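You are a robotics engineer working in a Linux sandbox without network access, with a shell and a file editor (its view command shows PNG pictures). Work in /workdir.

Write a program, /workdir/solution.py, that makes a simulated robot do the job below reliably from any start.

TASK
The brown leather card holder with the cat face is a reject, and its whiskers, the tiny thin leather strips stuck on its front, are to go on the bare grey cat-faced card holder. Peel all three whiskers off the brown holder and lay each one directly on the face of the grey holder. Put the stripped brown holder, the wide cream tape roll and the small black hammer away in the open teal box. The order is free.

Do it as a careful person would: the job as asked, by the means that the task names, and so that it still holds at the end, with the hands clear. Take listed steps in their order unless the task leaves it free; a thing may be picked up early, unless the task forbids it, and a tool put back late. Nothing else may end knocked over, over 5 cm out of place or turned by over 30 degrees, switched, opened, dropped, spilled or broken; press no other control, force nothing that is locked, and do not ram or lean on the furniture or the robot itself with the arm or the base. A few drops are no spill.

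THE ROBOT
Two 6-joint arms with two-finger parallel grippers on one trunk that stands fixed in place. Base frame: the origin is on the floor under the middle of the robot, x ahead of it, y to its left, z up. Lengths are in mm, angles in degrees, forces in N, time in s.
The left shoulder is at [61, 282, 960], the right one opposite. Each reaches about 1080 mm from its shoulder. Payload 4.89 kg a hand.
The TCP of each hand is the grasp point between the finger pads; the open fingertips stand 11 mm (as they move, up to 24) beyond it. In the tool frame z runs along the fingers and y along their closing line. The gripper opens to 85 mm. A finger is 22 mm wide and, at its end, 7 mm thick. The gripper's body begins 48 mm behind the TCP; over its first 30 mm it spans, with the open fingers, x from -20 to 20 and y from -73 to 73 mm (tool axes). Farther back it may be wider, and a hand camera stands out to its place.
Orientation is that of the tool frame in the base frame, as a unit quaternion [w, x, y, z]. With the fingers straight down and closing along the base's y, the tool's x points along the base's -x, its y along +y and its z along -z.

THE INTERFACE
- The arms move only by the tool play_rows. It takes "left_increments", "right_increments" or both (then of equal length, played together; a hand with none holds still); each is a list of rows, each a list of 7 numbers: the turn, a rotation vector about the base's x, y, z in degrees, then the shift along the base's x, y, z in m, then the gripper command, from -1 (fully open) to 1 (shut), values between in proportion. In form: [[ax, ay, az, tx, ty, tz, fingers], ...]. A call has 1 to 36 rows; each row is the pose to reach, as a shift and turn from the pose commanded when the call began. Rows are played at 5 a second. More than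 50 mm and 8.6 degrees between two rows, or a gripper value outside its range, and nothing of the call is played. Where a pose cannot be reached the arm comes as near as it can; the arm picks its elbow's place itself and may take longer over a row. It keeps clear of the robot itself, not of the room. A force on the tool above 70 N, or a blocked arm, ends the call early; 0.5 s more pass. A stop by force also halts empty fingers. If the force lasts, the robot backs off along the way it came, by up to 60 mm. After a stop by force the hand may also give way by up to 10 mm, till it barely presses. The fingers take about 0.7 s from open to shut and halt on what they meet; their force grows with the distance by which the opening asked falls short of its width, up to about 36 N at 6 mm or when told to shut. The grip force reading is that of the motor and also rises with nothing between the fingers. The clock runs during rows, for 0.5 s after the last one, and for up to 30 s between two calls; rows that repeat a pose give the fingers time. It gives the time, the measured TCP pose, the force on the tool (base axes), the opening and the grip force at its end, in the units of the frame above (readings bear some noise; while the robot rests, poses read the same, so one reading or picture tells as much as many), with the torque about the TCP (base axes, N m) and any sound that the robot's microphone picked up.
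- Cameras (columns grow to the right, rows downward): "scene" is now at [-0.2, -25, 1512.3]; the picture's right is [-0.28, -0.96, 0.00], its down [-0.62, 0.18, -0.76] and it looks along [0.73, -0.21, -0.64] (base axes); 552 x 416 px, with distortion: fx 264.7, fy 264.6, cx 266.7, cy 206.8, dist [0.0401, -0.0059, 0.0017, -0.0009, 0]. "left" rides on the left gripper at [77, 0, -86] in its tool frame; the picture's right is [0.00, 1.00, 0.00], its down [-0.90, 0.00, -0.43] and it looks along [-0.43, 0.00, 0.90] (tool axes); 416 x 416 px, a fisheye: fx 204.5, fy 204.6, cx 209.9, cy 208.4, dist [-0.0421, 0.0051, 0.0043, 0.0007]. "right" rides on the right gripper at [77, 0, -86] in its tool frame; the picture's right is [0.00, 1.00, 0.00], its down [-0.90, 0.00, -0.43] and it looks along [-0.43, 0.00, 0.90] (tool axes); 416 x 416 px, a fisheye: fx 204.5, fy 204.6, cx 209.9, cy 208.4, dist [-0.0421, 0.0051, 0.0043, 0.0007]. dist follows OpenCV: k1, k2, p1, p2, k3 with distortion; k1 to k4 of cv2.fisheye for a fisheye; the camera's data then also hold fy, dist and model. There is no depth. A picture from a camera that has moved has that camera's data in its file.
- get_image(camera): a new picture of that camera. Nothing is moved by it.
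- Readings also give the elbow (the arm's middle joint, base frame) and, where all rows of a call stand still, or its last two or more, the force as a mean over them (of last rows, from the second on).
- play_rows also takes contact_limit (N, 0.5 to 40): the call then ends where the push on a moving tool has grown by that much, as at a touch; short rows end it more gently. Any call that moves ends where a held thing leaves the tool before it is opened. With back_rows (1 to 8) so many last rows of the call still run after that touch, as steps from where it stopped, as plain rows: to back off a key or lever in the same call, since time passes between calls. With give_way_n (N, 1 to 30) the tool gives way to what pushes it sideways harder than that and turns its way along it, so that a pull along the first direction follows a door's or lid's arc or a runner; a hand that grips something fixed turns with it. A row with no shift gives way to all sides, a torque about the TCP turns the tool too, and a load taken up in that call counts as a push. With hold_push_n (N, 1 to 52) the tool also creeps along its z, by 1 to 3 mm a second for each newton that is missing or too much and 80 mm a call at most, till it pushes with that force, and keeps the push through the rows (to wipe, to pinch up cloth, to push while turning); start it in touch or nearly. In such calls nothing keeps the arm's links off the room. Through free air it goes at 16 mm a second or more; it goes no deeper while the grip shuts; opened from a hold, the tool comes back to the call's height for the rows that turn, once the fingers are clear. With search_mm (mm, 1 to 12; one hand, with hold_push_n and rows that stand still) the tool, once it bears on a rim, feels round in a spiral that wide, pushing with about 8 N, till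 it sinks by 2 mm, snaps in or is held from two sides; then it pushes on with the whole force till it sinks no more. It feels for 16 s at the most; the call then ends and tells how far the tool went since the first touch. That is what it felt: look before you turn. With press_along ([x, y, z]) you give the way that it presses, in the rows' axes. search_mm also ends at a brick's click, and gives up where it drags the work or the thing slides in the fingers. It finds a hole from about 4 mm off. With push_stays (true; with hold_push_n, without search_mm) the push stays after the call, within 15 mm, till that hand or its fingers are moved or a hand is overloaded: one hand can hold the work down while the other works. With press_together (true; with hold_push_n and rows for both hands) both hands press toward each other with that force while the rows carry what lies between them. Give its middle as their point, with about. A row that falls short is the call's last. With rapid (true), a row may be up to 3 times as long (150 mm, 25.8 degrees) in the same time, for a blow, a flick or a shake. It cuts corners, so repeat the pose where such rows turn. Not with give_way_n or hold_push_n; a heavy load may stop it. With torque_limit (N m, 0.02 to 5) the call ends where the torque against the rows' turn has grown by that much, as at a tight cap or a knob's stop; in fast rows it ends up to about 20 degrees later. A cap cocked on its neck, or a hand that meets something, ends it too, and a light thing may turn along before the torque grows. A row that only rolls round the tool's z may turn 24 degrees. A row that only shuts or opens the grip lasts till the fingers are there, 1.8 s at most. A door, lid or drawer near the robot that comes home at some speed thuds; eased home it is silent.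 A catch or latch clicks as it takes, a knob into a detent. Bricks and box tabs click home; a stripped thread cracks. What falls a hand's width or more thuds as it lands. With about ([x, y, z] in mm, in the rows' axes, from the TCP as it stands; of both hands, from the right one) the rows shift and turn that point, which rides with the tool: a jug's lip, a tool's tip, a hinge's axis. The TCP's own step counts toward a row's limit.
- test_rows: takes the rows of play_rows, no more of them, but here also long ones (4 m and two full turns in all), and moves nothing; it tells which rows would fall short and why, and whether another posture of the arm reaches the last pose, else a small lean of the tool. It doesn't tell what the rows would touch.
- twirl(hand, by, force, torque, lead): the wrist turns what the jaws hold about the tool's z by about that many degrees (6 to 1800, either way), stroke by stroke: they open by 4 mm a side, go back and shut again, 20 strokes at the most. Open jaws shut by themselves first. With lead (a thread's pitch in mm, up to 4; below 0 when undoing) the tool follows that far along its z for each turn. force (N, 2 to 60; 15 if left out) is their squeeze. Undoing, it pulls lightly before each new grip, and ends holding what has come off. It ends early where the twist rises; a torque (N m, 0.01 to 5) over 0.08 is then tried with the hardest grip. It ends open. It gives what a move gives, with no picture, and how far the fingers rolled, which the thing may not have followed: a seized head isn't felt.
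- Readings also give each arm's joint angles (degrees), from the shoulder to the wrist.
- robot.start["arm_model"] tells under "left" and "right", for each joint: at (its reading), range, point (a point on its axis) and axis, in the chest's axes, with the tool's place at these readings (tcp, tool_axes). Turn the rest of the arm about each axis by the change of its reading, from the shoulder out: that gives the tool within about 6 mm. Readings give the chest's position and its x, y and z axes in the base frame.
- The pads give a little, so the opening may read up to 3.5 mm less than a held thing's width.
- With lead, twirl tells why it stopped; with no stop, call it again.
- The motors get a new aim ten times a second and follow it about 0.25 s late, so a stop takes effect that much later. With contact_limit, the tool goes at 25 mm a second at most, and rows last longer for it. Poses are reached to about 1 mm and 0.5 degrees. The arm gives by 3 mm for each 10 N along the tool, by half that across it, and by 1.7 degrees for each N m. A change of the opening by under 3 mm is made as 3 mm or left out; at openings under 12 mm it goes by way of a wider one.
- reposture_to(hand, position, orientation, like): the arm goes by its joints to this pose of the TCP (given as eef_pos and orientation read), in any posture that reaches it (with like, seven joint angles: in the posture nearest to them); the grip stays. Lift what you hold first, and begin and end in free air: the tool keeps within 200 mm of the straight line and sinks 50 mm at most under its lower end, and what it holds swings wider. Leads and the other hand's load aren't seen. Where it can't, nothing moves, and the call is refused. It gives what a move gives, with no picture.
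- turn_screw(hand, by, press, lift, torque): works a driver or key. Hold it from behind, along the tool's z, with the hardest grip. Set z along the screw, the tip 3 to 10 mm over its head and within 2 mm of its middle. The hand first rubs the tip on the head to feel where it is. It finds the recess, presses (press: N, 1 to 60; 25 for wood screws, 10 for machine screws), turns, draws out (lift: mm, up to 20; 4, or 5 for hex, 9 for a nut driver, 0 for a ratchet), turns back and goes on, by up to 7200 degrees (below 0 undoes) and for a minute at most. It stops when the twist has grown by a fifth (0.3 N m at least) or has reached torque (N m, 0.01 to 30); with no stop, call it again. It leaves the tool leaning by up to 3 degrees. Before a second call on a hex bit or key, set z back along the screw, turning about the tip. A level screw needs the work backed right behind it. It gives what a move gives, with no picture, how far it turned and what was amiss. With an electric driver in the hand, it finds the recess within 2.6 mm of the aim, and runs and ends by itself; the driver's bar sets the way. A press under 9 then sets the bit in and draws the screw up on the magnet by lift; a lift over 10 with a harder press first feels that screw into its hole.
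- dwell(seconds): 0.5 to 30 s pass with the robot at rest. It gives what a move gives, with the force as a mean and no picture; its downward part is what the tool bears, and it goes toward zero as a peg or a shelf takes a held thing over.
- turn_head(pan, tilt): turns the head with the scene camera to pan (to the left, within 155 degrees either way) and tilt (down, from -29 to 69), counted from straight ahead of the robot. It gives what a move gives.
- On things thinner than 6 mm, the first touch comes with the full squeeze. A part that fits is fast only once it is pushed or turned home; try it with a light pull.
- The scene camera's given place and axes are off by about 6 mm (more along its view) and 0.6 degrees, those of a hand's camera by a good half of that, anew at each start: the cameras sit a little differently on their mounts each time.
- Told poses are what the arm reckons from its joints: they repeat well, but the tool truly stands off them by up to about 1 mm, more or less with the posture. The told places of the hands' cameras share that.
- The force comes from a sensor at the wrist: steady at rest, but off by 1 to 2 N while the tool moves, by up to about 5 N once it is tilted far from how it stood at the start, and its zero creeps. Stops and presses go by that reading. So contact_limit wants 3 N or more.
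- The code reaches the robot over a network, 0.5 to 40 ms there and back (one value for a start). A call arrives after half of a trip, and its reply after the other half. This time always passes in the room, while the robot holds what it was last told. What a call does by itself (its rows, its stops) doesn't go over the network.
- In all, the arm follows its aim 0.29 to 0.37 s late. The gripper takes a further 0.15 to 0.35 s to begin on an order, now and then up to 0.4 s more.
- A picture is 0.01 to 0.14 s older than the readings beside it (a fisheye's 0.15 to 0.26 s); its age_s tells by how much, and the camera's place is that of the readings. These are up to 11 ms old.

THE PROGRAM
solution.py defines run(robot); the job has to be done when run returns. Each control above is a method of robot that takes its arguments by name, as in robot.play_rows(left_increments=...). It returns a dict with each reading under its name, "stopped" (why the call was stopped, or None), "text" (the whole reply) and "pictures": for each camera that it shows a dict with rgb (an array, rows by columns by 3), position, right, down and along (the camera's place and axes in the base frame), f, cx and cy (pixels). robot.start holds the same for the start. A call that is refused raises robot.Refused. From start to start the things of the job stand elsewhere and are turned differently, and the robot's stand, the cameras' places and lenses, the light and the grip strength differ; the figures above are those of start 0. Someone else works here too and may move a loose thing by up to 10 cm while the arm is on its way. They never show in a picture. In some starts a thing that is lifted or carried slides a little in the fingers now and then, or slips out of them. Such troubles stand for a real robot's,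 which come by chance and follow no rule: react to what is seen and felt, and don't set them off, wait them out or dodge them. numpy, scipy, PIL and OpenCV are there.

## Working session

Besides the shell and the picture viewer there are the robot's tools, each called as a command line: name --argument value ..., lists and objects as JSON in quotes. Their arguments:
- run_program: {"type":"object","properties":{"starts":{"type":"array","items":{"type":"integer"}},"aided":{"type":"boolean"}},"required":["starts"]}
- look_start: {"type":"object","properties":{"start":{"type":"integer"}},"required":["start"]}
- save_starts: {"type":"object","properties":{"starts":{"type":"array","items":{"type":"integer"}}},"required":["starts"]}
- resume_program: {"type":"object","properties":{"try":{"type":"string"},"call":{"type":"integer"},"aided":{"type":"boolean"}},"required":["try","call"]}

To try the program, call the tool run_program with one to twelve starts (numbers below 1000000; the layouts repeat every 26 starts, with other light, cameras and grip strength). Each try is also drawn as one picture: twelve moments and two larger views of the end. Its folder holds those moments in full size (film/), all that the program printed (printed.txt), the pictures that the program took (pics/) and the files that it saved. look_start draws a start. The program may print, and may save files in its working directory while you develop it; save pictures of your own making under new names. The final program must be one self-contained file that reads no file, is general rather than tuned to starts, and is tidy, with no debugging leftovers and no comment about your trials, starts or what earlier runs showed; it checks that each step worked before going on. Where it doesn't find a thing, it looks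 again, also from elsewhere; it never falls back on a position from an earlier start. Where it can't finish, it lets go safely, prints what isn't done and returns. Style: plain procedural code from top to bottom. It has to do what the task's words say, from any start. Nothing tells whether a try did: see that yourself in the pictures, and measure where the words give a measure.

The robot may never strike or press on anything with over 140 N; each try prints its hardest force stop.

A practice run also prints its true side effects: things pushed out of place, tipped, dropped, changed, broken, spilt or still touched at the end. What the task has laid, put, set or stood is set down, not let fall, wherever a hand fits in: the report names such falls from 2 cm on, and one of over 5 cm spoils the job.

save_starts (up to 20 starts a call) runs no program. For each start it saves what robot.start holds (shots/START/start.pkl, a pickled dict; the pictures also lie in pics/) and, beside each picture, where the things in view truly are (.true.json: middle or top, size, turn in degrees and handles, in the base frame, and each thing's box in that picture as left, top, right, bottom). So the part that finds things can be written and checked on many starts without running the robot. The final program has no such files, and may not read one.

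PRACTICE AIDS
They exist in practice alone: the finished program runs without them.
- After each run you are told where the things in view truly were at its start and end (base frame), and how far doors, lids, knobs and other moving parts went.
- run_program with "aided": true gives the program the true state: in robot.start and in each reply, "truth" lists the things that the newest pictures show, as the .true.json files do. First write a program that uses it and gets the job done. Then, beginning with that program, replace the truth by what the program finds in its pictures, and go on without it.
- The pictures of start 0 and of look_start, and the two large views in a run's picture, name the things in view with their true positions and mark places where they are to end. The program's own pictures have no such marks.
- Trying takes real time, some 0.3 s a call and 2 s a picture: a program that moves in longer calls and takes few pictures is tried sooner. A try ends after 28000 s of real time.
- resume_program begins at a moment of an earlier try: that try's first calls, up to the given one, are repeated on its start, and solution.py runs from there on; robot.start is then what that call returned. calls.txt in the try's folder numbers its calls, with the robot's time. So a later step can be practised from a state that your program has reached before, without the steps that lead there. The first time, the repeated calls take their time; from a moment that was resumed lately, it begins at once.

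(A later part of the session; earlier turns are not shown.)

```bash
cd /workdir; cat dev/p2b_find.py
```

```text
# ---------------------------------------------------------------- finding things by their outlines

def outline(corners, cue, closed=True):
    """Points along an anticlockwise outline, as rows of place, outward normal and colour cue."""
    corners = np.array(corners, float)
    rows = []
    for a, b in zip(corners, np.roll(corners, -1, 0) if closed else corners[1:]):
        count, along = max(round(np.linalg.norm(b - a) / 3.0), 1), unit(b - a)
        rows += [(*(a + (b - a) * (i + 0.5) / count), along[1], -along[0], *cue) for i in range(count)]
    return np.array(rows)


def circle(radius):
    angles = np.radians(np.arange(0.0, 360.0, 7.5))
    return radius * np.stack([np.cos(angles), np.sin(angles)], 1)


def mirrored(corners):
    return corners + [(-x, y) for x, y in corners[::-1]]


# A cue weighs the logarithms of red, green and blue; it is higher inside the outline than outside.
REDDER, DULLER, DARKER = (6.5, -6.5, 0.0), (2.7, -4.0, -1.4), (-0.7, -0.7, -0.7)
CREAMIER, LESS_TEAL = (11.0, 0.0, -8.5), (12.0, -6.0, -6.0)
POCKET = mirrored([(50, -36.5), (50, 22), (10, 21), (7, 14.5), (2, 12.5)])
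EARS = mirrored([(50, 22), (50, 27), (39, 37), (28, 33), (12, 36)])

# For each thing: the height of its outline, the turn after which it looks the same, and the outline.
SHAPES = {
    "brown holder": (2.5, 360, np.r_[outline(POCKET, REDDER), outline(EARS, DULLER, closed=False)]),
    "grey holder": (2.5, 360, outline([(50, -36.5)] + EARS + [(-50, -36.5)], DULLER)),
    "tape roll": (TAPE_HEIGHT, 1, np.r_[outline(circle(TAPE_OUTER), CREAMIER), outline(circle(TAPE_INNER)[::-1], CREAMIER)]),
    "hammer": (8.0, 360, outline([(-80, -27.5), (-63, -27.5), (-63, -6), (79, -7), (79, 7), (-63, 6), (-63, 27.5),
                                  (-80, 27.5)], DARKER)),
    "box": (BOX_RIM, 90, outline(mirrored([(63, -63), (63, 63)]), LESS_TEAL)),
}
SURE = {"brown holder": 0.76, "grey holder": 0.8, "tape roll": 0.62, "hammer": 0.8, "box": 0.72}   # match to be trusted


def likely_poses(view, name, centre, radius):
    """The few poses around a centre at which the thing's outline matches the picture's edges best."""
    height, symmetry, rows = SHAPES[name]
    rows = rows[::2]
    cell = max(1.5, (camera_pose(view)[2, 3] - BENCH - height) / 120.0)
    rim, side = int(np.hypot(rows[:, 0], rows[:, 1]).max() / cell) + 1, 2 * int(radius / cell) + 1
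    points = grid(shift(*centre + height * UP), *[(side // 2 + rim) * cell] * 2, cell)
    level, seen = top_down(view, points, "level")
    cues, kinds = np.unique(rows[:, 4:], axis=0, return_inverse=True)
    facing = {}
    for kind, cue in enumerate(cues.astype(np.float32)):
        down_y, down_x = np.gradient(-4.0 * cv2.GaussianBlur(level @ cue, (0, 0), 1.3))
        steep = np.hypot(down_x, down_y) + 1e-6
        for way, (x, y) in enumerate(circle(1.0)[::2].astype(np.float32)):
            facing[kind, way] = np.where(seen, (x * down_x + y * down_y) * np.tanh(steep) / steep, np.float32(0.3))
    best, best_yaw = np.full((side, side), -np.inf), np.zeros((side, side))
    for yaw in np.arange(0.0, symmetry, 5.0):
        spots = np.round(rows[:, :2] @ turn("z", yaw)[:2, :2].T / cell).astype(int) + rim
        ways = np.round((np.degrees(np.arctan2(rows[:, 3], rows[:, 2])) + yaw) / 15.0).astype(int) % 24
        score = np.zeros((side, side), np.float32)
        for (x, y), kind, way in zip(spots, kinds.ravel(), ways):
            score += facing[kind, way][y:y + side, x:x + side]
        best_yaw[score > best] = yaw
        best = np.maximum(best, score)
    poses = []
    for _ in range(40):
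        y, x = np.unravel_index(np.argmax(best), best.shape)
        poses.append(shift(*points[y + rim, x + rim] - height * UP) @ turn("z", best_yaw[y, x]))
        cv2.circle(best, (int(x), int(y)), round(20 / cell), -len(rows), -1)
    return list(itertools.islice((pose for pose in poses if has_its_colours(view, name, pose)), 4)) or poses[:1]


def fit_outline(view, name, pose):
    """Slides and turns the outline onto the picture's edges; gives the pose and how well they match (up to 1)."""
    height, symmetry, rows = SHAPES[name]
    offsets = np.arange(-60, 61) * 0.25
    span = round((1.2 + 0.005 * np.linalg.norm(camera_pose(view)[:3, 3] - pose[:3, 3])) / 0.25)
    lever = np.radians(rows[:, 0] * rows[:, 3] - rows[:, 1] * rows[:, 2])
    across = np.insert(rows[:, None, :2] + offsets[:, None] * rows[:, None, 2:4], 2, height, axis=-1)
    for pace in (2.0, 0.7, 0.25):
        level, seen = top_down(view, carry(pose, across), "level")
        profile = np.sum(level * rows[:, None, 4:], -1)
        seen = np.roll(seen, span, 1) & np.roll(seen, -span, 1)
        steps = seen * (np.roll(profile, span, 1) - np.roll(profile, -span, 1))
        steps[:, :span] = steps[:, -span:] = 0.0
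        paces = pace * np.arange(-3, 4)
        moves = np.array(list(itertools.product(paces, paces, 0.8 * paces if symmetry > 1 else [0.0])))
        slid = np.clip(np.round(moves @ np.c_[rows[:, 2:4], lever].T / 0.25).astype(int) + 60, 0, 120)
        met = steps[np.arange(len(rows)), slid]
        best = np.argmax(np.sum(met / (2.0 + np.abs(met)), 1))
        pose = pose @ shift(*moves[best, :2]) @ turn("z", moves[best, 2])
    match = np.tanh(met[best]).sum() / max(seen[:, 60].sum(), 0.7 * len(rows))
    return pose, match if has_its_colours(view, name, pose) else 0.0


def has_its_colours(view, name, pose):
    """Tells the brown holder from the grey one, the hammer from shapes on the tan floor, the box by its walls."""
    if name.endswith("holder"):
        level, seen = top_down(view, grid(pose @ shift(0.0, -8.0, FACE), 44, 20, 4.0), "level")
        return seen.any() and (np.median(redness(level)[seen]) > 0.22) == (name == "brown holder")
    if name == "hammer":
        level, seen = top_down(view, grid(pose @ shift(-25.0), 70, 40, 4.0), "level")
        return seen.any() and np.percentile((level[..., 0] - level[..., 2])[seen], 25) < 0.15
    if name == "box":
        level, seen = top_down(view, grid(raised(pose, BOX_RIM), 52, 52, 4.0), "level")
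        inside = redness(level)[seen]
        if len(inside) < 50 or np.percentile(inside, 6) < max(np.median(inside) - 0.35, -0.13):
            return False
        walls = [pose @ turn("z", side) @ shift(BOX_OUTER, 0.0, 55.0) @ turn("y", 90) for side in range(0, 360, 90)]
        facing = [grid(wall, 36, 54, 9.0) for wall in walls if (camera_pose(view)[:3, 3] - wall[:3, 3]) @ wall[:3, 2] > 30.0]
        if facing:
            level, seen = top_down(view, np.array(facing), "level")
            return seen.sum() < 20 or np.median(redness(level)[seen]) < -0.27
    return True


def redness(level):
    return level[..., 0] - level[..., 1]


def spot(view, name, centre, radius):
    """The best match for a thing within a radius of a point of the surface it lies on."""
    return max((fit_outline(view, name, pose) for pose in likely_poses(view, name, centre, radius)),
               key=lambda fit: fit[1])


# ---------------------------------------------------------------- finding whiskers

STRIP_CELL = 0.5
STRIP = np.array([(x, 0.0, 0.0) for x in np.linspace(-WHISKER_LENGTH / 2, WHISKER_LENGTH / 2, 9)])
NOSE = np.c_[circle(4.5)[::6] + (0.0, -7.5), np.full(8, FACE)]


def disc(diameter):
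    return cv2.getStructuringElement(cv2.MORPH_ELLIPSE, (2 * round(diameter / STRIP_CELL / 2) + 1,) * 2)


def strips(evidence, points, least):
    """The whisker-long streaks in a map of evidence (0 to 1) over a grid of points, the clearest first."""
    evidence, found = evidence.astype(np.float32), []
    half = round(11.0 / STRIP_CELL)
    lines = np.zeros((18, 2 * half + 1, 2 * half + 1), np.float32)
    for line, end in zip(lines, np.round(half * np.array([turn("z", 10 * i)[:2, 0] for i in range(18)])).astype(int)):
        cv2.line(line, (half - end).tolist(), (half + end).tolist(), 1.0)
    for _ in range(6):
        widened = cv2.dilate(evidence, disc(2.0))
        scores = np.array([cv2.filter2D(widened, -1, line / line.sum(), borderType=cv2.BORDER_CONSTANT) for line in lines])
        way, y, x = np.unravel_index(np.argmax(scores), scores.shape)
        if scores[way, y, x] < least:
            break
        pose = shift(*points[y, x]) @ turn("z", 10 * way)
        for _ in range(3):
            along, across = np.abs((points - pose[:3, 3]) @ pose[:3, :2]).transpose(2, 0, 1)
            near = (along < 16.0) & (across < 4.5)
            weights = evidence[near] ** 2 + 1e-9
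            axis = np.linalg.eigh(np.cov(points[near, :2].T, aweights=weights))[1][:, 1]
            pose = shift(*np.average(points[near], 0, weights)) @ turn("z", np.degrees(np.arctan2(axis[1], axis[0])))
        if evidence[(along > 19.0) & (along < 30.0) & (across < 4.5)].sum() < 0.5 * evidence[near].sum():
            found.append(pose)
        evidence[near] = 0.0
    return found


def stuck_whiskers(sightings):
    """The whiskers on the brown holder, in its frame. Brown on brown, they show by their dark flanks alone."""
    points = grid(shift(0.0, -8.0, FACE), 52, 32, STRIP_CELL)
    x, y = np.abs(points[..., 0]), points[..., 1]
    plain = (x < 42.0) & (y > -29.0) & (y < 17.5) & (np.hypot(x, y - 21.0) > 13.0) & (np.hypot(x, y + 7.5) > 7.5)
    flanks = []
    for view, pose in sightings:
        level, seen = top_down(view, carry(pose, points), "level")
        dark = cv2.morphologyEx(cv2.GaussianBlur(level[..., :2].mean(-1), (0, 0), 0.7), cv2.MORPH_BLACKHAT, disc(3.0))
        dark = (dark - np.median(dark[plain]) * 2.0) * plain * seen
        flanks.append(cv2.dilate(np.clip(dark / 0.08, 0.0, 1.0), disc(2.0)))
    return strips(np.mean(flanks, 0), points, 0.55)


def loose_whiskers(view, frame, points):
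    """The whiskers that stand out by their colour on a grid of points, both in the given frame."""
    level, seen = top_down(view, carry(frame, points), "level")
    red = cv2.GaussianBlur(redness(level), (0, 0), 1.0)
    ground = cv2.blur(cv2.morphologyEx(red, cv2.MORPH_OPEN, disc(8.0)), (9, 9))
    return strips(np.clip((red - np.maximum(ground + 0.05, 0.1)) / 0.12, 0.0, 1.0) * seen, points, 0.5)
```

```bash
cd /workdir; cat dev/p3_plan.py
```

```text
# ---------------------------------------------------------------- ways to take and to place

def resting(pose, points, z):
    """The pose, raised or lowered until the lowest of its points lies at height z."""
    return raised(pose, z - carry(pose, points)[:, 2].min())


def pad_corners(width):
    return np.array([(x, y * (width / 2 + 7.5), fingertip(width)) for x in (-11, 11) for y in (-1, 1)])


def pinch(x, y, yaw, pitch, roll, width, z):
    """A tool pose whose fingertips reach down to height z with their lowest stretch at (x, y)."""
    pose = pointing_down(yaw, pitch, roll)
    lowest = np.array([np.clip(pitch / 15.0, -1.0, 1.0) * 7.0, 0.0, fingertip(width)])
    pose[:2, 3] = np.array([x, y]) - (pose[:3, :3] @ lowest)[:2]
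    return resting(pose, pad_corners(width), z)


def nearness(poses):
    """How far places in the box's frame lie from its middle towards the robot."""
    return poses[..., :2, 3] @ unit(np.linalg.inv(now["box"])[:2, 3])


def holder_ways():
    """The holder is taken across its pocket near one end and let in with its other end first."""
    body = np.array([(x * 51.0, y * 37.5, z) for x in (-1, 1) for y in (-1, 1) for z in (0.0, FACE)])
    grasps, places = [], []
    for end, flip, pitch in itertools.product((0, 180), (0, 180), range(0, 41, 8)):
        grasp = shift(0.0, -8.0) @ turn("z", end) @ pinch(-36.0, 0.0, flip, -pitch if flip else pitch, 0.0, 59.0, 0.0)
        grasps.append((grasp, 0.2 * pitch + 5.0 * (flip == 0), end))
    for end, side, slope, ahead, aside in itertools.product((0, 180), range(0, 360, 90), range(30, 66, 4),
                                                            range(-8, 25, 8), (-6, 0, 6)):
        place = turn("z", side) @ shift(ahead, aside) @ turn("y", slope) @ turn("z", end)
        short = max(45.0 - ahead - 51.0 * np.cos(np.radians(slope)), 0.0)
        places.append((resting(place, body, BOX_FLOOR), 1.5 * slope + 2.0 * short, end))
    return dict(body=body, grasps=grasps, places=places, wide=70.0, held=(52.0, 66.0), free=70.0, feel=8.0, leeway=14.0)


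def tape_ways():
    """The roll is taken by its wall and let in with its other side first, towards the box's near corner."""
    body = np.array([(x, y, z) for x, y in circle(TAPE_OUTER)[::2] for z in (0.0, TAPE_HEIGHT)])
    wall = (TAPE_OUTER + TAPE_INNER) / 2
    grasps, places = [], []
    for around in range(0, 360, 30):
        for flip, pitch in itertools.product((0, 180), (-30, -15, 0, 15, 30)):
            grasp = turn("z", around) @ pinch(0.0, wall, flip, pitch, 0.0, 6.0, 6.0 - abs(pitch) / 15.0)
            grasps.append((grasp, 0.4 * abs(pitch) + clutter(now["tape roll"] @ turn("z", around) @ shift(0.0, 58.0)), around))
        for side, slope, x, y in itertools.product(range(0, 360, 45), (6, 12, 18, 24), (-10, 0, 10), (-10, 0, 10)):
            place = shift(x, y) @ turn("z", side) @ turn("x", slope) @ turn("z", -around)
            places.append((resting(place, body, BOX_FLOOR), slope - 0.5 * nearness(place), around))
    return dict(body=body, grasps=grasps, places=places, wide=22.0, held=(2.0, 12.0), free=16.0, feel=0.0, leeway=20.0)


def clutter(pose):
    """How unlike the bare cloth the latest picture looks around a place where a finger is to go down."""
    level, seen = top_down(now["views"][-1], grid(pose, 22, 12, 2.0), "level")
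    around, seen_around = top_down(now["views"][-1], grid(pose, 120, 120, 8.0), "level")
    if not seen.any():
        return 20.0
    return 15.0 * (np.percentile(level[seen] @ DULLER, 80) - np.percentile(around[seen_around] @ DULLER, 15))


def hammer_ways():
    """The hammer is longer than the box: it goes in head first and leans from corner to corner."""
    half, radius = HAMMER_LENGTH / 2, HEAD_THICKNESS / 2
    body = np.array([(x - half + radius, y * HEAD_LENGTH / 2, z + radius) for y in (-1, 1)
                     for x, z in ((radius, 0), (-radius, 0), (0, radius), (0, -radius))]
                    + [(x, y, 1.0) for x in np.linspace(-60.0, half, 15) for y in (-7.0, 7.0)])
    grasps, places = [], []
    for x, flip, pitch, roll in itertools.product((-20, -5, 10, 25), (0, 180), range(-40, 41, 10), (-12, 0, 12)):
        grasp = pinch(x, 0.0, flip, pitch, roll, 14.0, 1.0)
        grasps.append((grasp, 0.5 * (x + 20) + 0.5 * abs(pitch) + 2.0 * abs(roll), 0))
    for corner, slope, gap in itertools.product(range(45, 360, 90), (35, 40, 45, 52), (46.0, 54.0)):
        head = turn("z", corner) @ shift(gap - BOX_INNER * 2 ** 0.5)
        place = head @ turn("y", -slope) @ shift(half - radius, 0.0, -radius)
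        places.append((resting(place, body, BOX_FLOOR), slope + gap + 0.15 * nearness(head), 0))
    return dict(body=body, grasps=grasps, places=places, wide=38.0, held=(7.0, 20.0), free=28.0, feel=0.0, leeway=40.0)


WAYS = {"brown holder": holder_ways, "tape roll": tape_ways, "hammer": hammer_ways}


def room_inside(poses, points):
    """How far points that enter the box stay from its walls; the poses are in the box's frame."""
    spots = carry(poses, points)
    return np.maximum(BOX_INNER - np.abs(spots[..., :2]).max(-1), spots[..., 2] - BOX_RIM).min(-1)


def room_outside(poses, width):
    """How far a hand at these poses stays from the outside of the box."""
    if "box" not in now:
        return np.full(poses.shape[:-2], np.inf)
    spots = carry(np.linalg.inv(now["box"]) @ poses, hand_outline(width))
    return np.maximum(np.abs(spots[..., :2]).max(-1) - BOX_OUTER, spots[..., 2] - BOX_RIM).min(-1)


def best_drop(hand, ways, grasp, key, spare):
    """The cheapest placement in the box for a thing held at this grasp, as its cost and the tool's pose."""
    places = np.array([place for place, _, other in ways["places"] if other == key])
    costs = np.array([cost for _, cost, other in ways["places"] if other == key])
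    drops = now["box"] @ places @ grasp
    good = reachable(hand, drops, spare) & reachable(hand, raised(drops, OVER_RIM), spare)
    if not good.any():
        return np.inf, None
    places, drops, costs = places[good], drops[good], costs[good]
    room = np.minimum(room_inside(places, ways["body"]), room_inside(places @ grasp, hand_outline(ways["free"])))
    costs = costs + 0.15 * tilt_of(drops) + 3.0 * np.maximum(8.0 - room, 0.0) + np.where(room < 3.5, np.inf, 0.0)
    return costs.min(), drops[np.argmin(costs)]


def best_grasp(name, ways, hands):
    """The hand and the grasp that bring a thing into the box with the least tilting and the most room."""
    body = hand_outline(ways["wide"])
    options = []
    for hand, (grasp, cost, key) in itertools.product(hands, ways["grasps"]):
        pick = now[name] @ grasp
        if not (reachable(hand, pick, 6.0) and reachable(hand, at_height(pick, TRAVEL), 6.0)):
            continue
        if carry(pick, body)[body[:, 2] < -30.0, 2].min() < BENCH + 22.0 or room_outside(pick, ways["wide"]) < 8.0:
            continue
        cost += sum(40.0 * (apart(pick, failed) < 25.0) for failed in now["failed"])
        options.append((cost + best_drop(hand, ways, grasp, key, 6.0)[0] + 10.0 * (hand != now["hand"]), hand, grasp, key))
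    cost, hand, grasp, key = min(options, key=lambda option: option[0], default=(np.inf, None, None, None))
    if not np.isfinite(cost):
        raise Trouble(f"neither arm can bring the {name} into the box")
    return hand, grasp, key


def gaps_to(poses, points, half_x, half_y):
    """How far points stay outside a rectangle around each pose."""
    if not len(points):
        return np.full(poses.shape[:-2], np.inf)
    local = np.abs(carry(np.linalg.inv(poses), np.asarray(points)))
    return np.maximum(local[..., 0] - half_x, local[..., 1] - half_y).min(-1)


def points_of(whiskers):
    return [point for whisker in whiskers for point in carry(whisker, STRIP)]


def cheapest(hand, poses, costs, what):
    """The number of the cheapest tool pose that is in reach and clear of the box."""
    costs = costs + 0.02 * np.abs(posture(hand, poses)[1] - posture(hand, now["aim"][hand])[1])
    for index in np.argsort(np.where(reachable(hand, poses, 4.0), costs, np.inf))[:3000]:
        if reachable(hand, poses[index], 4.0) and room_outside(poses[index], NARROW) > 8.0:
            return index
    raise Trouble("the hand can't get to " + what)


def whisker_grasp(hand, base, whiskers, others):
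    """The whisker that is best taken first, and the grasp on it, with the fingers off the others and the nose."""
    options = [(index, pinch(x, 0.0, flip, 0.0, 0.0, NARROW, 0.0), 0.5 * abs(x))
               for index in range(len(whiskers)) for x in range(-9, 10, 3) for flip in (0, 180)]
    poses = np.array([whiskers[index] @ grasp for index, grasp, _ in options])
    costs = []
    for (index, _, cost), pose in zip(options, poses):
        crowd = points_of(others + whiskers[:index] + whiskers[index + 1:]) + list(NOSE) * (base != "bench")
        costs.append(cost + 2.0 * max(3.0 - gaps_to(pose, crowd, 11.0, NARROW / 2 + 7.5), 0.0))
    return options[cheapest(hand, now[base] @ poses, np.array(costs), "a whisker")][:2]


def whisker_place(hand, grasp, laid):
    """Where on the grey holder's face the held whisker goes: beside the nose, and clear of those laid before."""
    x, y, yaw = np.reshape(np.meshgrid(np.arange(-34, 35, 4), np.arange(-28, 13, 2), np.arange(0, 360, 10)), (3, -1))
    places = np.tile(np.eye(4), (len(x), 1, 1))
    places[:, :3, :3] = Rotation.from_rotvec(yaw[:, None] * UP, degrees=True).as_matrix()
    places[:, :3, 3] = np.c_[x, y, np.full(len(x), FACE)]
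    costs = np.min([np.hypot(x - a, y - b) + 0.3 * np.abs((yaw - angle + 90) % 180 - 90)
                    for a, b, angle in ((-26, 4, -10), (-26, -18, 10), (26, -8, 0))], 0)
    costs += 4.0 * np.maximum(5.0 - gaps_to(places @ grasp, points_of(laid), 11.0, NARROW / 2 + 7.5), 0.0)
    costs += 4.0 * np.maximum(4.0 - gaps_to(places, points_of(laid) + list(NOSE), WHISKER_LENGTH / 2, 2.5), 0.0)
    costs += 10.0 * np.maximum(5.0 - inside_face(places), 0.0)
    return places[cheapest(hand, now["grey holder"] @ places @ grasp, costs, "the grey holder's face")]


def inside_face(whiskers):
    """How far whiskers, given in a holder's frame, stay inside the edge of its face."""
    points = carry(whiskers, STRIP)
    return np.minimum(50.0 - np.abs(points[..., 0]), 29.0 - np.abs(points[..., 1] + 7.5)).min(-1)
```

```bash
cd /workdir; cat dev/p4_job.py; cat dev/d9_debug.py; cat dev/build.sh
```

```text
# ---------------------------------------------------------------- getting about

def move(hand, *goals, **options):
    stopped = go(hand, *goals, **options)
    if stopped:
        raise Trouble(stopped)


def shifted_along_arm(hand, poses, distances):
    """Copies of the poses, moved level away from the shoulder by each of the distances."""
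    poses = np.repeat(poses[..., None, :, :], len(distances), -3)
    poses[..., :2, 3] += np.asarray(distances)[:, None] * unit(poses[..., :2, 3] - SHOULDER[hand][:2])
    return poses


def within_reach(hand, pose):
    poses = shifted_along_arm(hand, pose, sorted(range(-300, 300, 5), key=abs))
    stretch = posture(hand, poses)[0]
    return poses[np.argmax((stretch > STRETCH_MIN) & (stretch < STRETCH_MAX))]


def travel(hand, goal, width=None, lowest=TRAVEL, **options):
    """Goes up, across and down to the goal; crosses no lower than told, and high enough to clear the box."""
    start, width = now["aim"][hand], now["width"][hand] if width is None else width
    for height in np.arange(lowest, max(lowest, TRAVEL) + 61.0, 20.0):
        up, over = (within_reach(hand, at_height(pose, max(pose[2, 3], height))) for pose in (start, goal))
        if room_outside(way_between(hand, up, over)[::12], max(width, now["width"][hand])).min() > 8.0:
            break
    legs = [pose for pose, end in ((up, start), (over, goal)) if pose[2, 3] > end[2, 3] + 1.0]
    if legs and legs[0] is up and width > now["width"][hand]:
        move(hand, legs.pop(0), **options)
    move(hand, *legs, goal, width=width, **{"settle": 2, **options})


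def park(hand):
    travel(hand, shift(530.0, SIDE[hand] * 500.0, BENCH + 400.0) @ pointing_down(0.0), OPEN, settle=0)


def use(hand):
    """Clears the way for a hand and, the first time, finds how its camera sits from views of the bench."""
    if now["hand"] != hand:
        park(HANDS[hand == HANDS[0]])
        now["hand"] = hand
    if hand not in now["surveys"]:
        near, far = now["survey line"]
        views = []
        for part, height, twist, pitch in ((0.1, 280, -80, 0), (1.0, 280, 80, 0), (0.5, 230, 0, 10),
                                           (0.3, 260, 130, 0), (0.7, 260, -130, 0)):
            views.append(look_at(near + part * (far - near), height, twist, pitch))
            if len(views) >= 3 and calibrate(views):
                break
        now["surveys"][hand] = views


# ---------------------------------------------------------------- looking

def look():
    hand = now["hand"]
    now["views"].append(as_view(hand, now["robot"].get_image(camera=hand)["pictures"][hand]))
    return now["views"][-1]


def viewpoint(target, height, yaw, pitch):
    """The tool pose that puts the camera at this height, with the target in clear view beside the fingers."""
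    pose = pointing_down(yaw, pitch)
    eye = on_bench(*target[:2], yaw) @ shift(-height * np.tan(np.radians(pitch + 10.0)), 0.0, height)
    pose[:3, 3] = eye[:3, 3] - pose[:3, :3] @ CAMERA_IN_TOOL
    return pose


def look_at(target, height, twist=None, pitch=0):
    """Takes a picture of a point on the bench from above, as nearly as the arm allows."""
    hand = now["hand"]
    twist = posture(hand, now["aim"][hand])[1] if twist is None else twist
    pulls = np.array([0, -20, 20, -50, 50, -90, 90, -140, 140, -200, -300, -450])
    choices = list(itertools.product((0, 40, 110), range(0, 360, 15), (-15, 0, 10, 20, 30)))
    poses = shifted_along_arm(hand, np.array([viewpoint(target, height + more, *rest) for more, *rest in choices]), pulls)
    costs = (np.array([0.5 * more + abs(lean - pitch) for more, _, lean in choices])[:, None] + 0.6 * np.abs(pulls)
             + 0.2 * np.abs(posture(hand, poses)[1] - twist) + np.where(reachable(hand, poses, 12.0), 0.0, np.inf))
    for pose in poses.reshape(-1, 4, 4)[np.argsort(costs.ravel())]:
        if room_outside(pose, OPEN) > 15.0:
            travel(hand, pose, OPEN)
            return look()


def sightings(name, views):
    """Where these views seem to show a thing, the best match first."""
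    found = []
    for view in views:
        eye = camera_pose(view)
        ahead = np.clip((BENCH - eye[2, 3]) / min(eye[2, 2], -0.5) * (0.5 if view["fisheye"] else 1.0), 0.0, None)
        centre = np.r_[(eye[:3, 3] + ahead * eye[:3, 2])[:2], BENCH]
        found.append(spot(view, name, centre, min(1.4 * (eye[2, 3] - BENCH), 600.0)))
    return [pose for pose, match in sorted(found, key=lambda fit: -fit[1]) if match > 0.68 * SURE[name]]


def locate(name, height=260.0):
    """Finds a thing from close above: where it was, where pictures hint at it, or else all over the bench."""
    leads = [now[name]] if name in now else sightings(name, now["views"][:3] + now["views"][3:][-4:])
    hand, known = now["hand"], [now[other][:3, 3] for other in (name, "box", "brown holder") if other in now]
    lookouts = [np.array([x, y, BENCH]) for x in (420, 660, 900) for y in range(-720, 721, 240)
                if 300.0 < np.hypot(x, y - SHOULDER[hand][1]) < 1050.0]
    lookouts = sorted(lookouts, key=lambda point: np.linalg.norm(point - (known or [tool(hand)[:3, 3]])[0]))[:9]
    tried = []
    while leads or lookouts:
        if leads:
            lead = leads.pop(0)
            looks = sum(apart(lead, other) < 40.0 for other in tried)
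            if looks >= 2 or len(tried) >= 10:
                continue
            tried.append(lead)
            twist = (posture(hand, now["aim"][hand])[1] + 270.0) % 360.0 - 180.0 if looks else None
            view = look_at(lead[:3, 3], height, twist)
            pose, match = spot(view, name, lead[:3, 3], 130.0)
            if match > SURE[name] and apart(pose, lead) < 50.0:
                now[name] = pose
                return view
        else:
            view = look_at(lookouts.pop(0), 380.0)
        leads = sightings(name, [view]) + leads
    raise Trouble(f"the {name} is nowhere to be seen")


def still_there(name, view, slack):
    """Updates a thing's pose from a view that may show it only in part; tells whether it has stayed put."""
    before = now[name]
    pose, match = fit_outline(view, name, before)
    if match < SURE[name] or apart(pose, before) > 5.0:
        other, better = spot(view, name, before[:3, 3], 125.0)
        if better > match + 0.05:
            pose, match = other, better
    if match < 0.78 * SURE[name]:
        raise Trouble(f"the {name} is not where it was")
    now[name] = pose
    return np.abs(carry(pose, STRIP * 4) - carry(before, STRIP * 4)).max() < slack or (
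        SHAPES[name][1] == 1 and apart(pose, before) < slack)


def look_past(name, pose):
    """Hovers a little beyond a holder, turned like the pose, where the fingers don't hide it, and looks."""
    hand = now["hand"]
    hover = raised(pose, 45.0)
    beyond = hover.copy()
    beyond[:2, 3] = now[name][:2, 3] - 25.0 * unit(pose[:2, 0])
    for part in (1.0, 0.7, 0.4, 0.0):
        goal = part * beyond + (1.0 - part) * hover
        if reachable(hand, goal) and room_outside(goal, NARROW) > 8.0:
            break
    travel(hand, goal, min(now["width"][hand], NARROW), lowest=LOW)
    return look()


# ---------------------------------------------------------------- the whiskers

def whiskers_on_brown():
    """Looks at the brown holder's face from close by and from three sides."""
    hand, name = now["hand"], "brown holder"
    locate(name)
    poses = []
    for side in (-90, 30, 150):
        options = [viewpoint(now[name][:3, 3], height, yaw_of(now[name]) + side + more, 28)
                   for height in (90, 110) for more in (0, 20, -20, 40, -40)]
        poses += [pose for pose in options if reachable(hand, pose, 6.0) and room_outside(pose, OPEN) > 15.0][:1]
    backwards = posture(hand, now["aim"][hand])[1] > 0.0
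    seen = []
    for pose in sorted(poses, key=lambda pose: posture(hand, pose)[1], reverse=bool(backwards)):
        travel(hand, pose, OPEN, lowest=LOW + 25.0)
        view = look()
        if not still_there(name, view, 20.0):
            raise Trouble("the brown holder was moved")
        seen.append((view, now[name]))
    if len(seen) < 2:
        raise Trouble("the brown holder can't be seen from close by")
    calibrate(now["surveys"][hand] + [view for view, _ in seen])
    return stuck_whiskers(seen)


def whiskers_on_grey():
    """The whiskers that lie well on the grey holder's face and those that lie askew, in its frame."""
    view = locate("grey holder", 150.0)
    laid, askew = [], []
    for whisker in loose_whiskers(view, now["grey holder"], grid(shift(0.0, 0.0, FACE), 66, 54, STRIP_CELL)):
        clear = gaps_to(whisker, points_of(laid) + list(NOSE), WHISKER_LENGTH / 2 - 2.0, 0.5) > 0.0
        (laid if clear and inside_face(whisker) > -1.0 else askew).append(whisker)
    return laid, askew


def dropped_whiskers():
    """Searches the bench between and around the holders; gives the first whisker seen there."""
    brown, grey = now["brown holder"][:3, 3], now["grey holder"][:3, 3]
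    middle, aside = (brown + grey) / 2, 90.0 * np.cross(UP, unit(grey - brown))
    for target in (middle, brown, grey, middle + aside, middle - aside):
        found = loose_whiskers(look_at(target, 160.0), now["bench"], grid(shift(*target[:2]), 100, 100, STRIP_CELL))
        for whisker in found:
            if inside_face(np.linalg.inv(now["grey holder"]) @ now["bench"] @ whisker) < -1.0:
                view = look_at((now["bench"] @ whisker)[:3, 3], 150.0)
                again = loose_whiskers(view, now["bench"], grid(shift(*whisker[:3, 3]), 30, 30, STRIP_CELL))
                if again:
                    return again[:1]
    raise Trouble("a whisker is nowhere to be seen")


def take_whisker(base, whiskers, others):
    """Pinches one of the whiskers with the fingertips pressed on its ground, and peels it off; gives the grasp."""
    hand = now["hand"]
    index, grasp = whisker_grasp(hand, base, whiskers, others)
    if base != "bench" and not still_there(base, look_past(base, now[base] @ whiskers[index] @ grasp), 20.0):
        raise Trouble(f"the {base} was moved")
    pick = now[base] @ whiskers.pop(index) @ grasp
    travel(hand, raised(pick, 8.0), NARROW, lowest=LOW, step=25.0, settle=1)
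    if not touch(hand, raised(pick, -6.0)):
        raise Trouble("the fingers found no ground beside the whisker")
    press(hand, 3.0)
    set_fingers(hand, 0.0)
    now["taken from"] = pick
    move(hand, raised(now["aim"][hand], 10.0), step=2.5, settle=1)
    check_hold(hand, (1.2, 6.5), "whisker")
    return grasp


def lay_whisker(grasp, laid):
    hand, name = now["hand"], "grey holder"
    for _ in range(3):
        place = whisker_place(hand, grasp, laid)
        if still_there(name, look_past(name, now[name] @ place @ grasp), 8.0):
            break
    else:
        raise Trouble("the grey holder keeps moving")
    drop = now[name] @ place @ grasp
    travel(hand, raised(drop, 7.0), lowest=LOW, step=25.0, settle=1)
    check_hold(hand, (1.2, 6.5), "whisker")
    if not touch(hand, raised(drop, -4.0)):
        raise Trouble("the grey holder's face was not felt")
    move(hand, raised(now["aim"][hand], 0.8))
    release(hand, NARROW - 1.0)
    move(hand, raised(now["aim"][hand], 12.0), step=4.0)


def move_whiskers():
    """Goes on until three whiskers are seen lying on the grey holder's face."""
    stuck, due = [], None
    for _ in range(10):
        laid, askew = whiskers_on_grey()
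        if len(laid) >= 3 and not stuck:
            return
        try:
            if len(laid) != due and "brown holder" not in now["stowed"]:
                due = None
                stuck = whiskers_on_brown()[:3 - len(laid)]
            due = len(laid) + 1
            if stuck:
                grasp = take_whisker("brown holder", stuck, [])
            elif askew:
                grasp = take_whisker("grey holder", askew, laid)
            else:
                grasp = take_whisker("bench", dropped_whiskers(), [])
            lay_whisker(grasp, laid)
        except Trouble as trouble:
            recover(trouble)
    raise Trouble("not all three whiskers lie on the grey holder")


# ---------------------------------------------------------------- holding and letting go

def check_hold(hand, widths, name):
    if not widths[0] < opening(hand) < widths[1]:
        raise Trouble(f"the {name} is not between the fingers")


def release(hand, width):
    set_fingers(hand, width)
    now["taken from"] = None


def recover(trouble):
    """Sets down what is still in the fingers where it was taken from, and lifts the hand clear."""
    print("Trying again:", trouble)
    hand, origin = now["hand"], now["taken from"]
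    if origin is not None and opening(hand) > 1.0:
        try:
            if apart(now["aim"][hand], origin) > 10.0:
                travel(hand, raised(origin, 45.0), lowest=TRAVEL + 30.0, step=25.0, settle=0)
            touch(hand, raised(origin, -2.0), step=3.0)
        except Trouble as more:
            print("While setting it down:", more)
    if origin is not None:
        release(hand, min(opening(hand) + 11.0, OPEN))
    go(hand, within_reach(hand, at_height(now["aim"][hand], max(now["aim"][hand][2, 3], TRAVEL))), step=25.0)


# ---------------------------------------------------------------- into the box

def take(name):
    """Grips a thing in a way that lets it go into the box, and lifts it; gives that way."""
    hand = best_grasp(name, WAYS[name](), HANDS)[0]
    if hand != now["hand"]:
        use(hand)
        locate("box")
        locate(name)
    ways = WAYS[name]()
    hand, grasp, key = best_grasp(name, ways, [hand])
    travel(hand, raised(now[name] @ grasp, 60.0), ways["wide"])
    if not still_there(name, look(), 10.0):
        raise Trouble(f"the {name} was moved")
    pick = now[name] @ grasp
    reach_gain = fingertip(np.mean(ways["held"])) - fingertip(ways["wide"])
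    move(hand, raised(pick, 24.0 if name != "brown holder" else 8.0), step=20.0)
    if touch(hand, raised(pick, -ways["feel"]), step=2.0):
        if now["aim"][hand][2, 3] > pick[2, 3] + 5.0:
            now["failed"].append(pick)
            raise Trouble(f"the fingers came down on something beside the {name}")
        move(hand, raised(now["aim"][hand], max(reach_gain - 0.8, 0.5)))
    set_fingers(hand, 0.0)
    now["taken from"] = pick
    move(hand, raised(now["aim"][hand], 25.0), step=6.0, settle=1)
    if not ways["held"][0] < opening(hand) < ways["held"][1]:
        now["failed"].append(pick)
    check_hold(hand, ways["held"], name)
    return ways, grasp, key


def lower_into_box(name, ways, grasp, key):
    hand = now["hand"]
    for attempt in range(4):
        cost, drop = best_drop(hand, ways, grasp, key, 0.0)
        if not np.isfinite(cost):
            raise Trouble(f"the {name} won't go into the box as it is held")
        above = raised(drop, OVER_RIM)
        travel(hand, above, lowest=above[2, 3], step=25.0)
        check_hold(hand, ways["held"], name)
        before = now["box"]
        if still_there("box", look(), 6.0):
            break
    else:
        raise Trouble("the box keeps moving")
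    drop = now["box"] @ np.linalg.inv(before) @ drop
    move(hand, raised(drop, OVER_RIM))
    stopped = go(hand, raised(drop, -10.0), step=4.0, contact_limit=3.0)
    if now["aim"][hand][2, 3] > drop[2, 3] + ways["leeway"]:
        go(hand, raised(drop, OVER_RIM), step=15.0)
        raise Trouble(f"the {name} stopped short of the box's floor: {stopped}")
    release(hand, ways["free"])
    move(hand, raised(drop, OVER_RIM), step=15.0)


def shows_in_box(view, name):
    if name == "tape roll":
        fits = [spot(view, name, now["box"][:3, 3] + height * UP, 24.0) for height in (6.0, 14.0)]
        return max(match for _, match in fits) > 0.4
    level, seen = top_down(view, grid(raised(now["box"], BOX_RIM), 58, 58, 1.0), "level")
    if name == "brown holder":
        return np.sum(seen & (redness(level) > 0.25)) > 250
    thin_and_dark = cv2.morphologyEx(level.mean(-1), cv2.MORPH_BLACKHAT, np.ones((21, 21), np.uint8))
    return np.sum(seen & (thin_and_dark > 0.55)) > 400


def put_away(name):
    """Goes on until the thing is seen inside the box."""
    for _ in range(6):
        locate(name)
        if np.abs(carry(np.linalg.inv(now["box"]), now[name][None, :3, 3])[0, :2]).max() < BOX_INNER:
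            break
        try:
            lower_into_box(name, *take(name))
        except Trouble as trouble:
            recover(trouble)
        if shows_in_box(locate("box", 290.0), name):
            break
    else:
        raise Trouble(f"the {name} is not in the box")
    now["stowed"].append(name)


# ---------------------------------------------------------------- the job

def get_bearings():
    """Finds the box and the holders, and takes up the hand that reaches both holders."""
    now["hand"] = HANDS[0]
    park(HANDS[1])
    locate("brown holder")
    near = now["brown holder"][:3, 3]
    towards = [pose[:3, 3] - near for pose in sightings("box", now["views"][:3]) if apart(pose, now["brown holder"]) > 100.0]
    now["survey line"] = near, near + 240.0 * unit((towards + [near])[0] * (1.0, 1.0, 0.0))
    use(HANDS[0])
    locate("box", 290.0)
    locate("grey holder", 150.0)
    picks = np.array([raised(now[name], 30.0) @ pointing_down(0.0) for name in ("brown holder", "grey holder")])
    stretches = {hand: posture(hand, picks)[0] for hand in HANDS}
    spares = {hand: min(STRETCH_MAX - stretch.max(), stretch.min() - STRETCH_MIN) for hand, stretch in stretches.items()}
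    use(max(HANDS, key=lambda hand: min(spares[hand], 40.0)))


def attempt(what, step, *arguments):
    """Runs a step; where it fails, lets go and says so."""
    try:
        step(*arguments)
        return True
    except (Trouble, now["robot"].Refused) as trouble:
        print(f"Not done: {what} ({trouble})")
        if now["taken from"] is not None:
            recover(trouble)
        return False


def run(robot):
    now.clear()
    now.update(robot=robot, reading=robot.start, mount={}, surveys={}, failed=[], stowed=[], bench=shift(z=BENCH))
    now.update({"taken from": None, "aim": {hand: tool(hand) for hand in HANDS}, "width": dict.fromkeys(HANDS, OPEN)})
    now["views"] = [as_view(camera, picture) for camera, picture in robot.start["pictures"].items()]
    if attempt("the whole job", get_bearings):
        whisker_hand = now["hand"]
        stripped = attempt("moving the whiskers", move_whiskers)
        if stripped:
            attempt("putting the brown holder away", put_away, "brown holder")
        else:
            print("Not done: putting the brown holder away (it may still carry a whisker)")
        attempt("putting the tape roll away", put_away, "tape roll")
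        attempt("putting the hammer away", put_away, "hammer")
        if stripped:
            attempt("changing hands", use, whisker_hand)
            attempt("keeping the whiskers on the grey holder", move_whiskers)
    attempt("drawing the hand back", park, now["hand"])


import pickle, time, traceback
_log = open("log.txt", "w")
def _say(*a):
    print("%6.1f" % now["reading"]["time_s"], *a, file=_log, flush=True)
def _who():
    return "/".join(f.name for f in traceback.extract_stack()[:-2] if f.name in globals() and f.name[0] != "_" and f.name not in ("run", "attempt", "go", "move"))[-60:]
def _p(p): return "(%.1f %.1f %.1f y%.0f)" % (*p[:3, 3], yaw_of(p))
_play, _look, _spot, _fit, _strips, _still, _run, _recover, _cal = play, look, spot, fit_outline, strips, still_there, run, recover, calibrate
def play(hand, poses, **o):
    s = _play(hand, poses, **o); r = now["reading"]
    _say("play", hand, _who(), len(poses), o or "", r[hand + "_eef_pos"], "goal", np.round(poses[-1][:3, 3], 1).tolist(), "tilt %.0f" % tilt_of(poses[-1]), "F", r[hand + "_wrist_force"], "T", r[hand + "_wrist_torque"], "w", r[hand + "_width"], (s or "")[:60], [l for l in r["text"].splitlines() if "sound" in l or "hear" in l] or "")
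    return s
def look():
    hand = now["hand"]; r = now["robot"].get_image(camera=hand); now["n"] = now.get("n", 0) + 1
    now["views"].append(as_view(hand, r["pictures"][hand]))
    tag = "%02d_%s" % (now["n"], _who().replace("/", "-")[-40:])
    pickle.dump({"pic": r["pictures"][hand], "truth": r.get("truth"), "hand": hand, "tool": tool(hand), "width": opening(hand), "now": {k: v for k, v in now.items() if k in SHAPES or k == "mount"}}, open(tag + ".pkl", "wb"))
    _say("LOOK", tag, [(t["name"][:9], t.get("centre"), t.get("yaw"), t.get("tilt")) for t in r.get("truth") or [] if any(w in t["name"] for w in ("holder", "whisker", "tape roll", "hammer", "gift")) and "centre" in t])
    return now["views"][-1]
def spot(view, name, centre, radius):
    p, m = _spot(view, name, centre, radius); _say("  spot", name, _p(p), "%.2f" % m); return p, m
def strips(e, p, l):
    f = _strips(e, p, l); _say("  strips", [_p(x) for x in f]); return f
def still_there(name, view, slack):
    b = now[name]; m = _fit(view, name, b)[1]; s = _still(name, view, slack); _say("  still", name, _p(b), _p(now[name]), "%.2f" % m, s); return s
def recover(t):
    _say("TROUBLE", t); _recover(t)
def calibrate(views):
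    ok = _cal(views); m = now["mount"][views[0]["camera"]]; _say("  calibrate", ok, np.round(m[:3, 3], 1), np.round(Rotation.from_matrix(m[:3, :3]).as_rotvec(degrees=True), 2)); return ok
def run(robot):
    try: _run(robot)
    except Exception: print(traceback.format_exc()[-900:]); _say(traceback.format_exc())
    print("end %.0f s" % now["reading"]["time_s"])
cd /workdir; cat dev/p1_head.py dev/p2a_cam.py dev/p2b_find.py dev/p3_plan.py dev/p4_job.py > solution.py
[ "$1" = final ] || cat dev/d9_debug.py >> solution.py
python3 -c "import ast;ast.parse(open('solution.py').read())" && wc -l solution.py
```

```bash
cd /workdir; cat dev/lib.py dev/show.py dev/mont.py; ls runs/010_start0 | head -100; cat runs/010_start0/printed.txt
```

```text
import glob,pickle,time,json,os,sys
for f in sorted(glob.glob('/workdir/dev/p[1234]*.py')): exec(open(f).read())
now['mount']={}
NAMES={'brown':'brown cat holder','grey':'cat card holder','tape':'double-sided tape roll','hammer':'small hammer','box':'gift box'}
def load(f):
    d=pickle.load(open(f,'rb')); h=d['hand']
    if h in HANDS:
        q=Rotation.from_matrix(d['tool'][:3,:3]).as_quat()
        now['reading']={h+'_eef_pos':d['tool'][:3,3],h+'_orientation':[q[3],*q[:3]],h+'_width':d['width']}
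    v=as_view(h,d['pic']); v['truth']=d['truth']; v['file']=f; v['tool']=d['tool']; return v
def truth(v,k):
    for t in v['truth'] or []:
        if t['name']==NAMES[k]: return on_bench(*t.get('centre',t.get('top'))[:2],t['yaw'])
def bgr(im,gain=1): return np.ascontiguousarray(np.clip(im*gain,0,255).astype(np.uint8)[...,::-1])
def tile(ims,cols,out='v.png',sc=1):
    ims=[cv2.resize(i if i.ndim==3 else cv2.cvtColor(i,cv2.COLOR_GRAY2BGR),None,fx=sc,fy=sc,interpolation=cv2.INTER_CUBIC) for i in ims]
    H=max(i.shape[0] for i in ims);W=max(i.shape[1] for i in ims)
    ims=[cv2.copyMakeBorder(i,0,H-i.shape[0],0,W-i.shape[1],0) for i in ims]
    while len(ims)%cols: ims.append(ims[0]*0)
    cv2.imwrite(out,cv2.vconcat([cv2.hconcat(ims[i:i+cols]) for i in range(0,len(ims),cols)]))
np.set_printoptions(precision=2,suppress=True,linewidth=160)
def start_views(s):
    d=pickle.load(open(f'/workdir/shots/{s}/start.pkl','rb')); now['reading']=d
    T={}
    for c in ['scene','left','right']:
        for t in json.load(open(f'/workdir/shots/{s}/pics/000_{c}.true.json'))['things']:
            for k,n in NAMES.items():
                if t['name']==n: T[k]=on_bench(*t.get('centre',t.get('top'))[:2],t['yaw'])
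    return [as_view(c,d['pictures'][c]) for c in ('scene','left','right')],T
FULL={'brown':'brown holder','grey':'grey holder','tape':'tape roll','hammer':'hammer','box':'box'}
def err(p,T,name):
    sym=SHAPES[name][1]
    return apart(p,T), 0 if sym==1 else (yaw_of(p)-yaw_of(T)+sym/2)%sym-sym/2
import sys,re
f=sys.argv[1]; a=float(sys.argv[2]) if len(sys.argv)>2 else 0; b=float(sys.argv[3]) if len(sys.argv)>3 else 1e9
keep=sys.argv[4] if len(sys.argv)>4 else ''
for l in open(f'/workdir/runs/{f}/log.txt'):
    try: t=float(l[:6])
    except: print(l.rstrip()); continue
    if not a<=t<=b: continue
    l=l.rstrip()
    if 'LOOK' in l:
        h,tr=l.split(' [',1)
        tr=eval('['+tr); l=h.replace('-look_at','').replace('move_whiskers-','')+' '+' '.join('%s(%d %d %d y%d%s)'%(n[:2]+n[6:7],*c,y or 0,' t%d'%tl if tl else '') for n,c,y,tl in tr if re.search(keep,n) and keep)
    elif ' play ' in l:
        if 'travel' in l and 'stopped' not in l and 'T' not in keep: continue
        l=re.sub(r'play (r|l)\w+ \S*?(\w+/\w+) ',r'\1 \2 ',l).replace("{'contact_limit': 3.0}",'CL').replace(', ',' ').replace('stopped in row','STOP').replace('(right hand): ','').replace('(left hand): ','')
    print(l[:230])
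import sys,pickle,cv2,numpy as np
def mont(files,out='v.png',sc=2,cols=2,crop=None):
    ims=[]
    for f in files:
        im=pickle.load(open(f,'rb'))['pic']['rgb'][:,:,::-1] if f.endswith('pkl') else cv2.imread(f)
        if crop: im=im[crop[1]:crop[3],crop[0]:crop[2]]
        im=cv2.resize(np.ascontiguousarray(im),None,fx=sc,fy=sc,interpolation=cv2.INTER_CUBIC)
        cv2.putText(im,f.split('/')[-1],(5,20),0,0.6,(0,0,255),2)
        ims.append(im)
    H=max(i.shape[0] for i in ims);W=max(i.shape[1] for i in ims)
    ims=[cv2.copyMakeBorder(i,0,H-i.shape[0],0,W-i.shape[1],0) for i in ims]
    while len(ims)%cols: ims.append(ims[0]*0)
    cv2.imwrite(out,cv2.vconcat([cv2.hconcat(ims[i:i+cols]) for i in range(0,len(ims),cols)]))
if __name__=='__main__':
    a=sys.argv
    mont(a[4:],a[1],float(a[2]),int(a[3]))
01_get_bearings-locate-look_at.pkl
02_get_bearings-use-look_at.pkl
03_get_bearings-use-look_at.pkl
04_get_bearings-use-look_at.pkl
05_get_bearings-locate-look_at.pkl
06_get_bearings-locate-look_at.pkl
07_whiskers-whiskers_on_grey-locate-look_at.pkl
08_hiskers-whiskers_on_brown-locate-look_at.pkl
09_move_whiskers-whiskers_on_brown.pkl
10_move_whiskers-whiskers_on_brown.pkl
11_move_whiskers-whiskers_on_brown.pkl
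12_move_whiskers-take_whisker-look_past.pkl
13_move_whiskers-lay_whisker-look_past.pkl
14_whiskers-whiskers_on_grey-locate-look_at.pkl
15_move_whiskers-take_whisker-look_past.pkl
16_move_whiskers-lay_whisker-look_past.pkl
17_whiskers-whiskers_on_grey-locate-look_at.pkl
18_move_whiskers-take_whisker-look_past.pkl
19_whiskers-whiskers_on_grey-locate-look_at.pkl
20_hiskers-whiskers_on_brown-locate-look_at.pkl
21_move_whiskers-whiskers_on_brown.pkl
22_move_whiskers-whiskers_on_brown.pkl
23_move_whiskers-whiskers_on_brown.pkl
24_move_whiskers-take_whisker-look_past.pkl
25_whiskers-whiskers_on_grey-locate-look_at.pkl
26_hiskers-whiskers_on_brown-locate-look_at.pkl
27_move_whiskers-whiskers_on_brown.pkl
28_move_whiskers-whiskers_on_brown.pkl
29_move_whiskers-whiskers_on_brown.pkl
30_move_whiskers-take_whisker-look_past.pkl
31_whiskers-whiskers_on_grey-locate-look_at.pkl
32_hiskers-whiskers_on_brown-locate-look_at.pkl
33_move_whiskers-whiskers_on_brown.pkl
34_move_whiskers-whiskers_on_brown.pkl
35_move_whiskers-whiskers_on_brown.pkl
36_move_whiskers-dropped_whiskers-look_at.pkl
37_move_whiskers-dropped_whiskers-look_at.pkl
38_move_whiskers-dropped_whiskers-look_at.pkl
39_move_whiskers-dropped_whiskers-look_at.pkl
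40_move_whiskers-dropped_whiskers-look_at.pkl
41_move_whiskers-dropped_whiskers-look_at.pkl
42_whiskers-whiskers_on_grey-locate-look_at.pkl
43_hiskers-whiskers_on_brown-locate-look_at.pkl
44_move_whiskers-whiskers_on_brown.pkl
45_move_whiskers-whiskers_on_brown.pkl
46_move_whiskers-whiskers_on_brown.pkl
47_move_whiskers-dropped_whiskers-look_at.pkl
48_move_whiskers-dropped_whiskers-look_at.pkl
49_move_whiskers-dropped_whiskers-look_at.pkl
50_move_whiskers-dropped_whiskers-look_at.pkl
51_whiskers-whiskers_on_grey-locate-look_at.pkl
52_hiskers-whiskers_on_brown-locate-look_at.pkl
53_move_whiskers-whiskers_on_brown.pkl
54_move_whiskers-whiskers_on_brown.pkl
55_move_whiskers-whiskers_on_brown.pkl
56_move_whiskers-dropped_whiskers-look_at.pkl
57_move_whiskers-dropped_whiskers-look_at.pkl
58_move_whiskers-dropped_whiskers-look_at.pkl
59_move_whiskers-dropped_whiskers-look_at.pkl
60_move_whiskers-dropped_whiskers-look_at.pkl
61_move_whiskers-dropped_whiskers-look_at.pkl
62_whiskers-whiskers_on_grey-locate-look_at.pkl
63_hiskers-whiskers_on_brown-locate-look_at.pkl
64_move_whiskers-whiskers_on_brown.pkl
65_move_whiskers-whiskers_on_brown.pkl
66_move_whiskers-whiskers_on_brown.pkl
67_move_whiskers-dropped_whiskers-look_at.pkl
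68_move_whiskers-dropped_whiskers-look_at.pkl
69_move_whiskers-dropped_whiskers-look_at.pkl
70_move_whiskers-dropped_whiskers-look_at.pkl
71_whiskers-whiskers_on_grey-locate-look_at.pkl
72_hiskers-whiskers_on_brown-locate-look_at.pkl
73_move_whiskers-whiskers_on_brown.pkl
74_move_whiskers-whiskers_on_brown.pkl
75_move_whiskers-whiskers_on_brown.pkl
76_move_whiskers-dropped_whiskers-look_at.pkl
77_move_whiskers-dropped_whiskers-look_at.pkl
78_move_whiskers-dropped_whiskers-look_at.pkl
79_move_whiskers-dropped_whiskers-look_at.pkl
80_move_whiskers-dropped_whiskers-look_at.pkl
81_move_whiskers-dropped_whiskers-look_at.pkl
82_put_away-locate-look_at.pkl
83_put_away-take.pkl
84_put_away-lower_into_box.pkl
85_put_away-locate-look_at.pkl
86_put_away-locate-look_at.pkl
87_put_away-take.pkl
88_put_away-locate-look_at.pkl
calls.txt
film
film.png
log.txt
pics
printed.txt
solution.py
Trying again: stopped in row 5 (right hand): the held thing left the tool; the commanded pose is now the measured one
Trying again: stopped in row 4 (right hand): the held thing left the tool; the commanded pose is now the measured one
Trying again: the whisker is not between the fingers
Trying again: the whisker is not between the fingers
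Trying again: the whisker is not between the fingers
Trying again: the whisker is not between the fingers
Trying again: the whisker is not between the fingers
Trying again: the whisker is not between the fingers
Not done: moving the whiskers (not all three whiskers lie on the grey holder)
Not done: putting the brown holder away (it may still carry a whisker)
Trying again: stopped in row 5 (right hand): the held thing left the tool; the commanded pose is now the measured one
end 572 s
```

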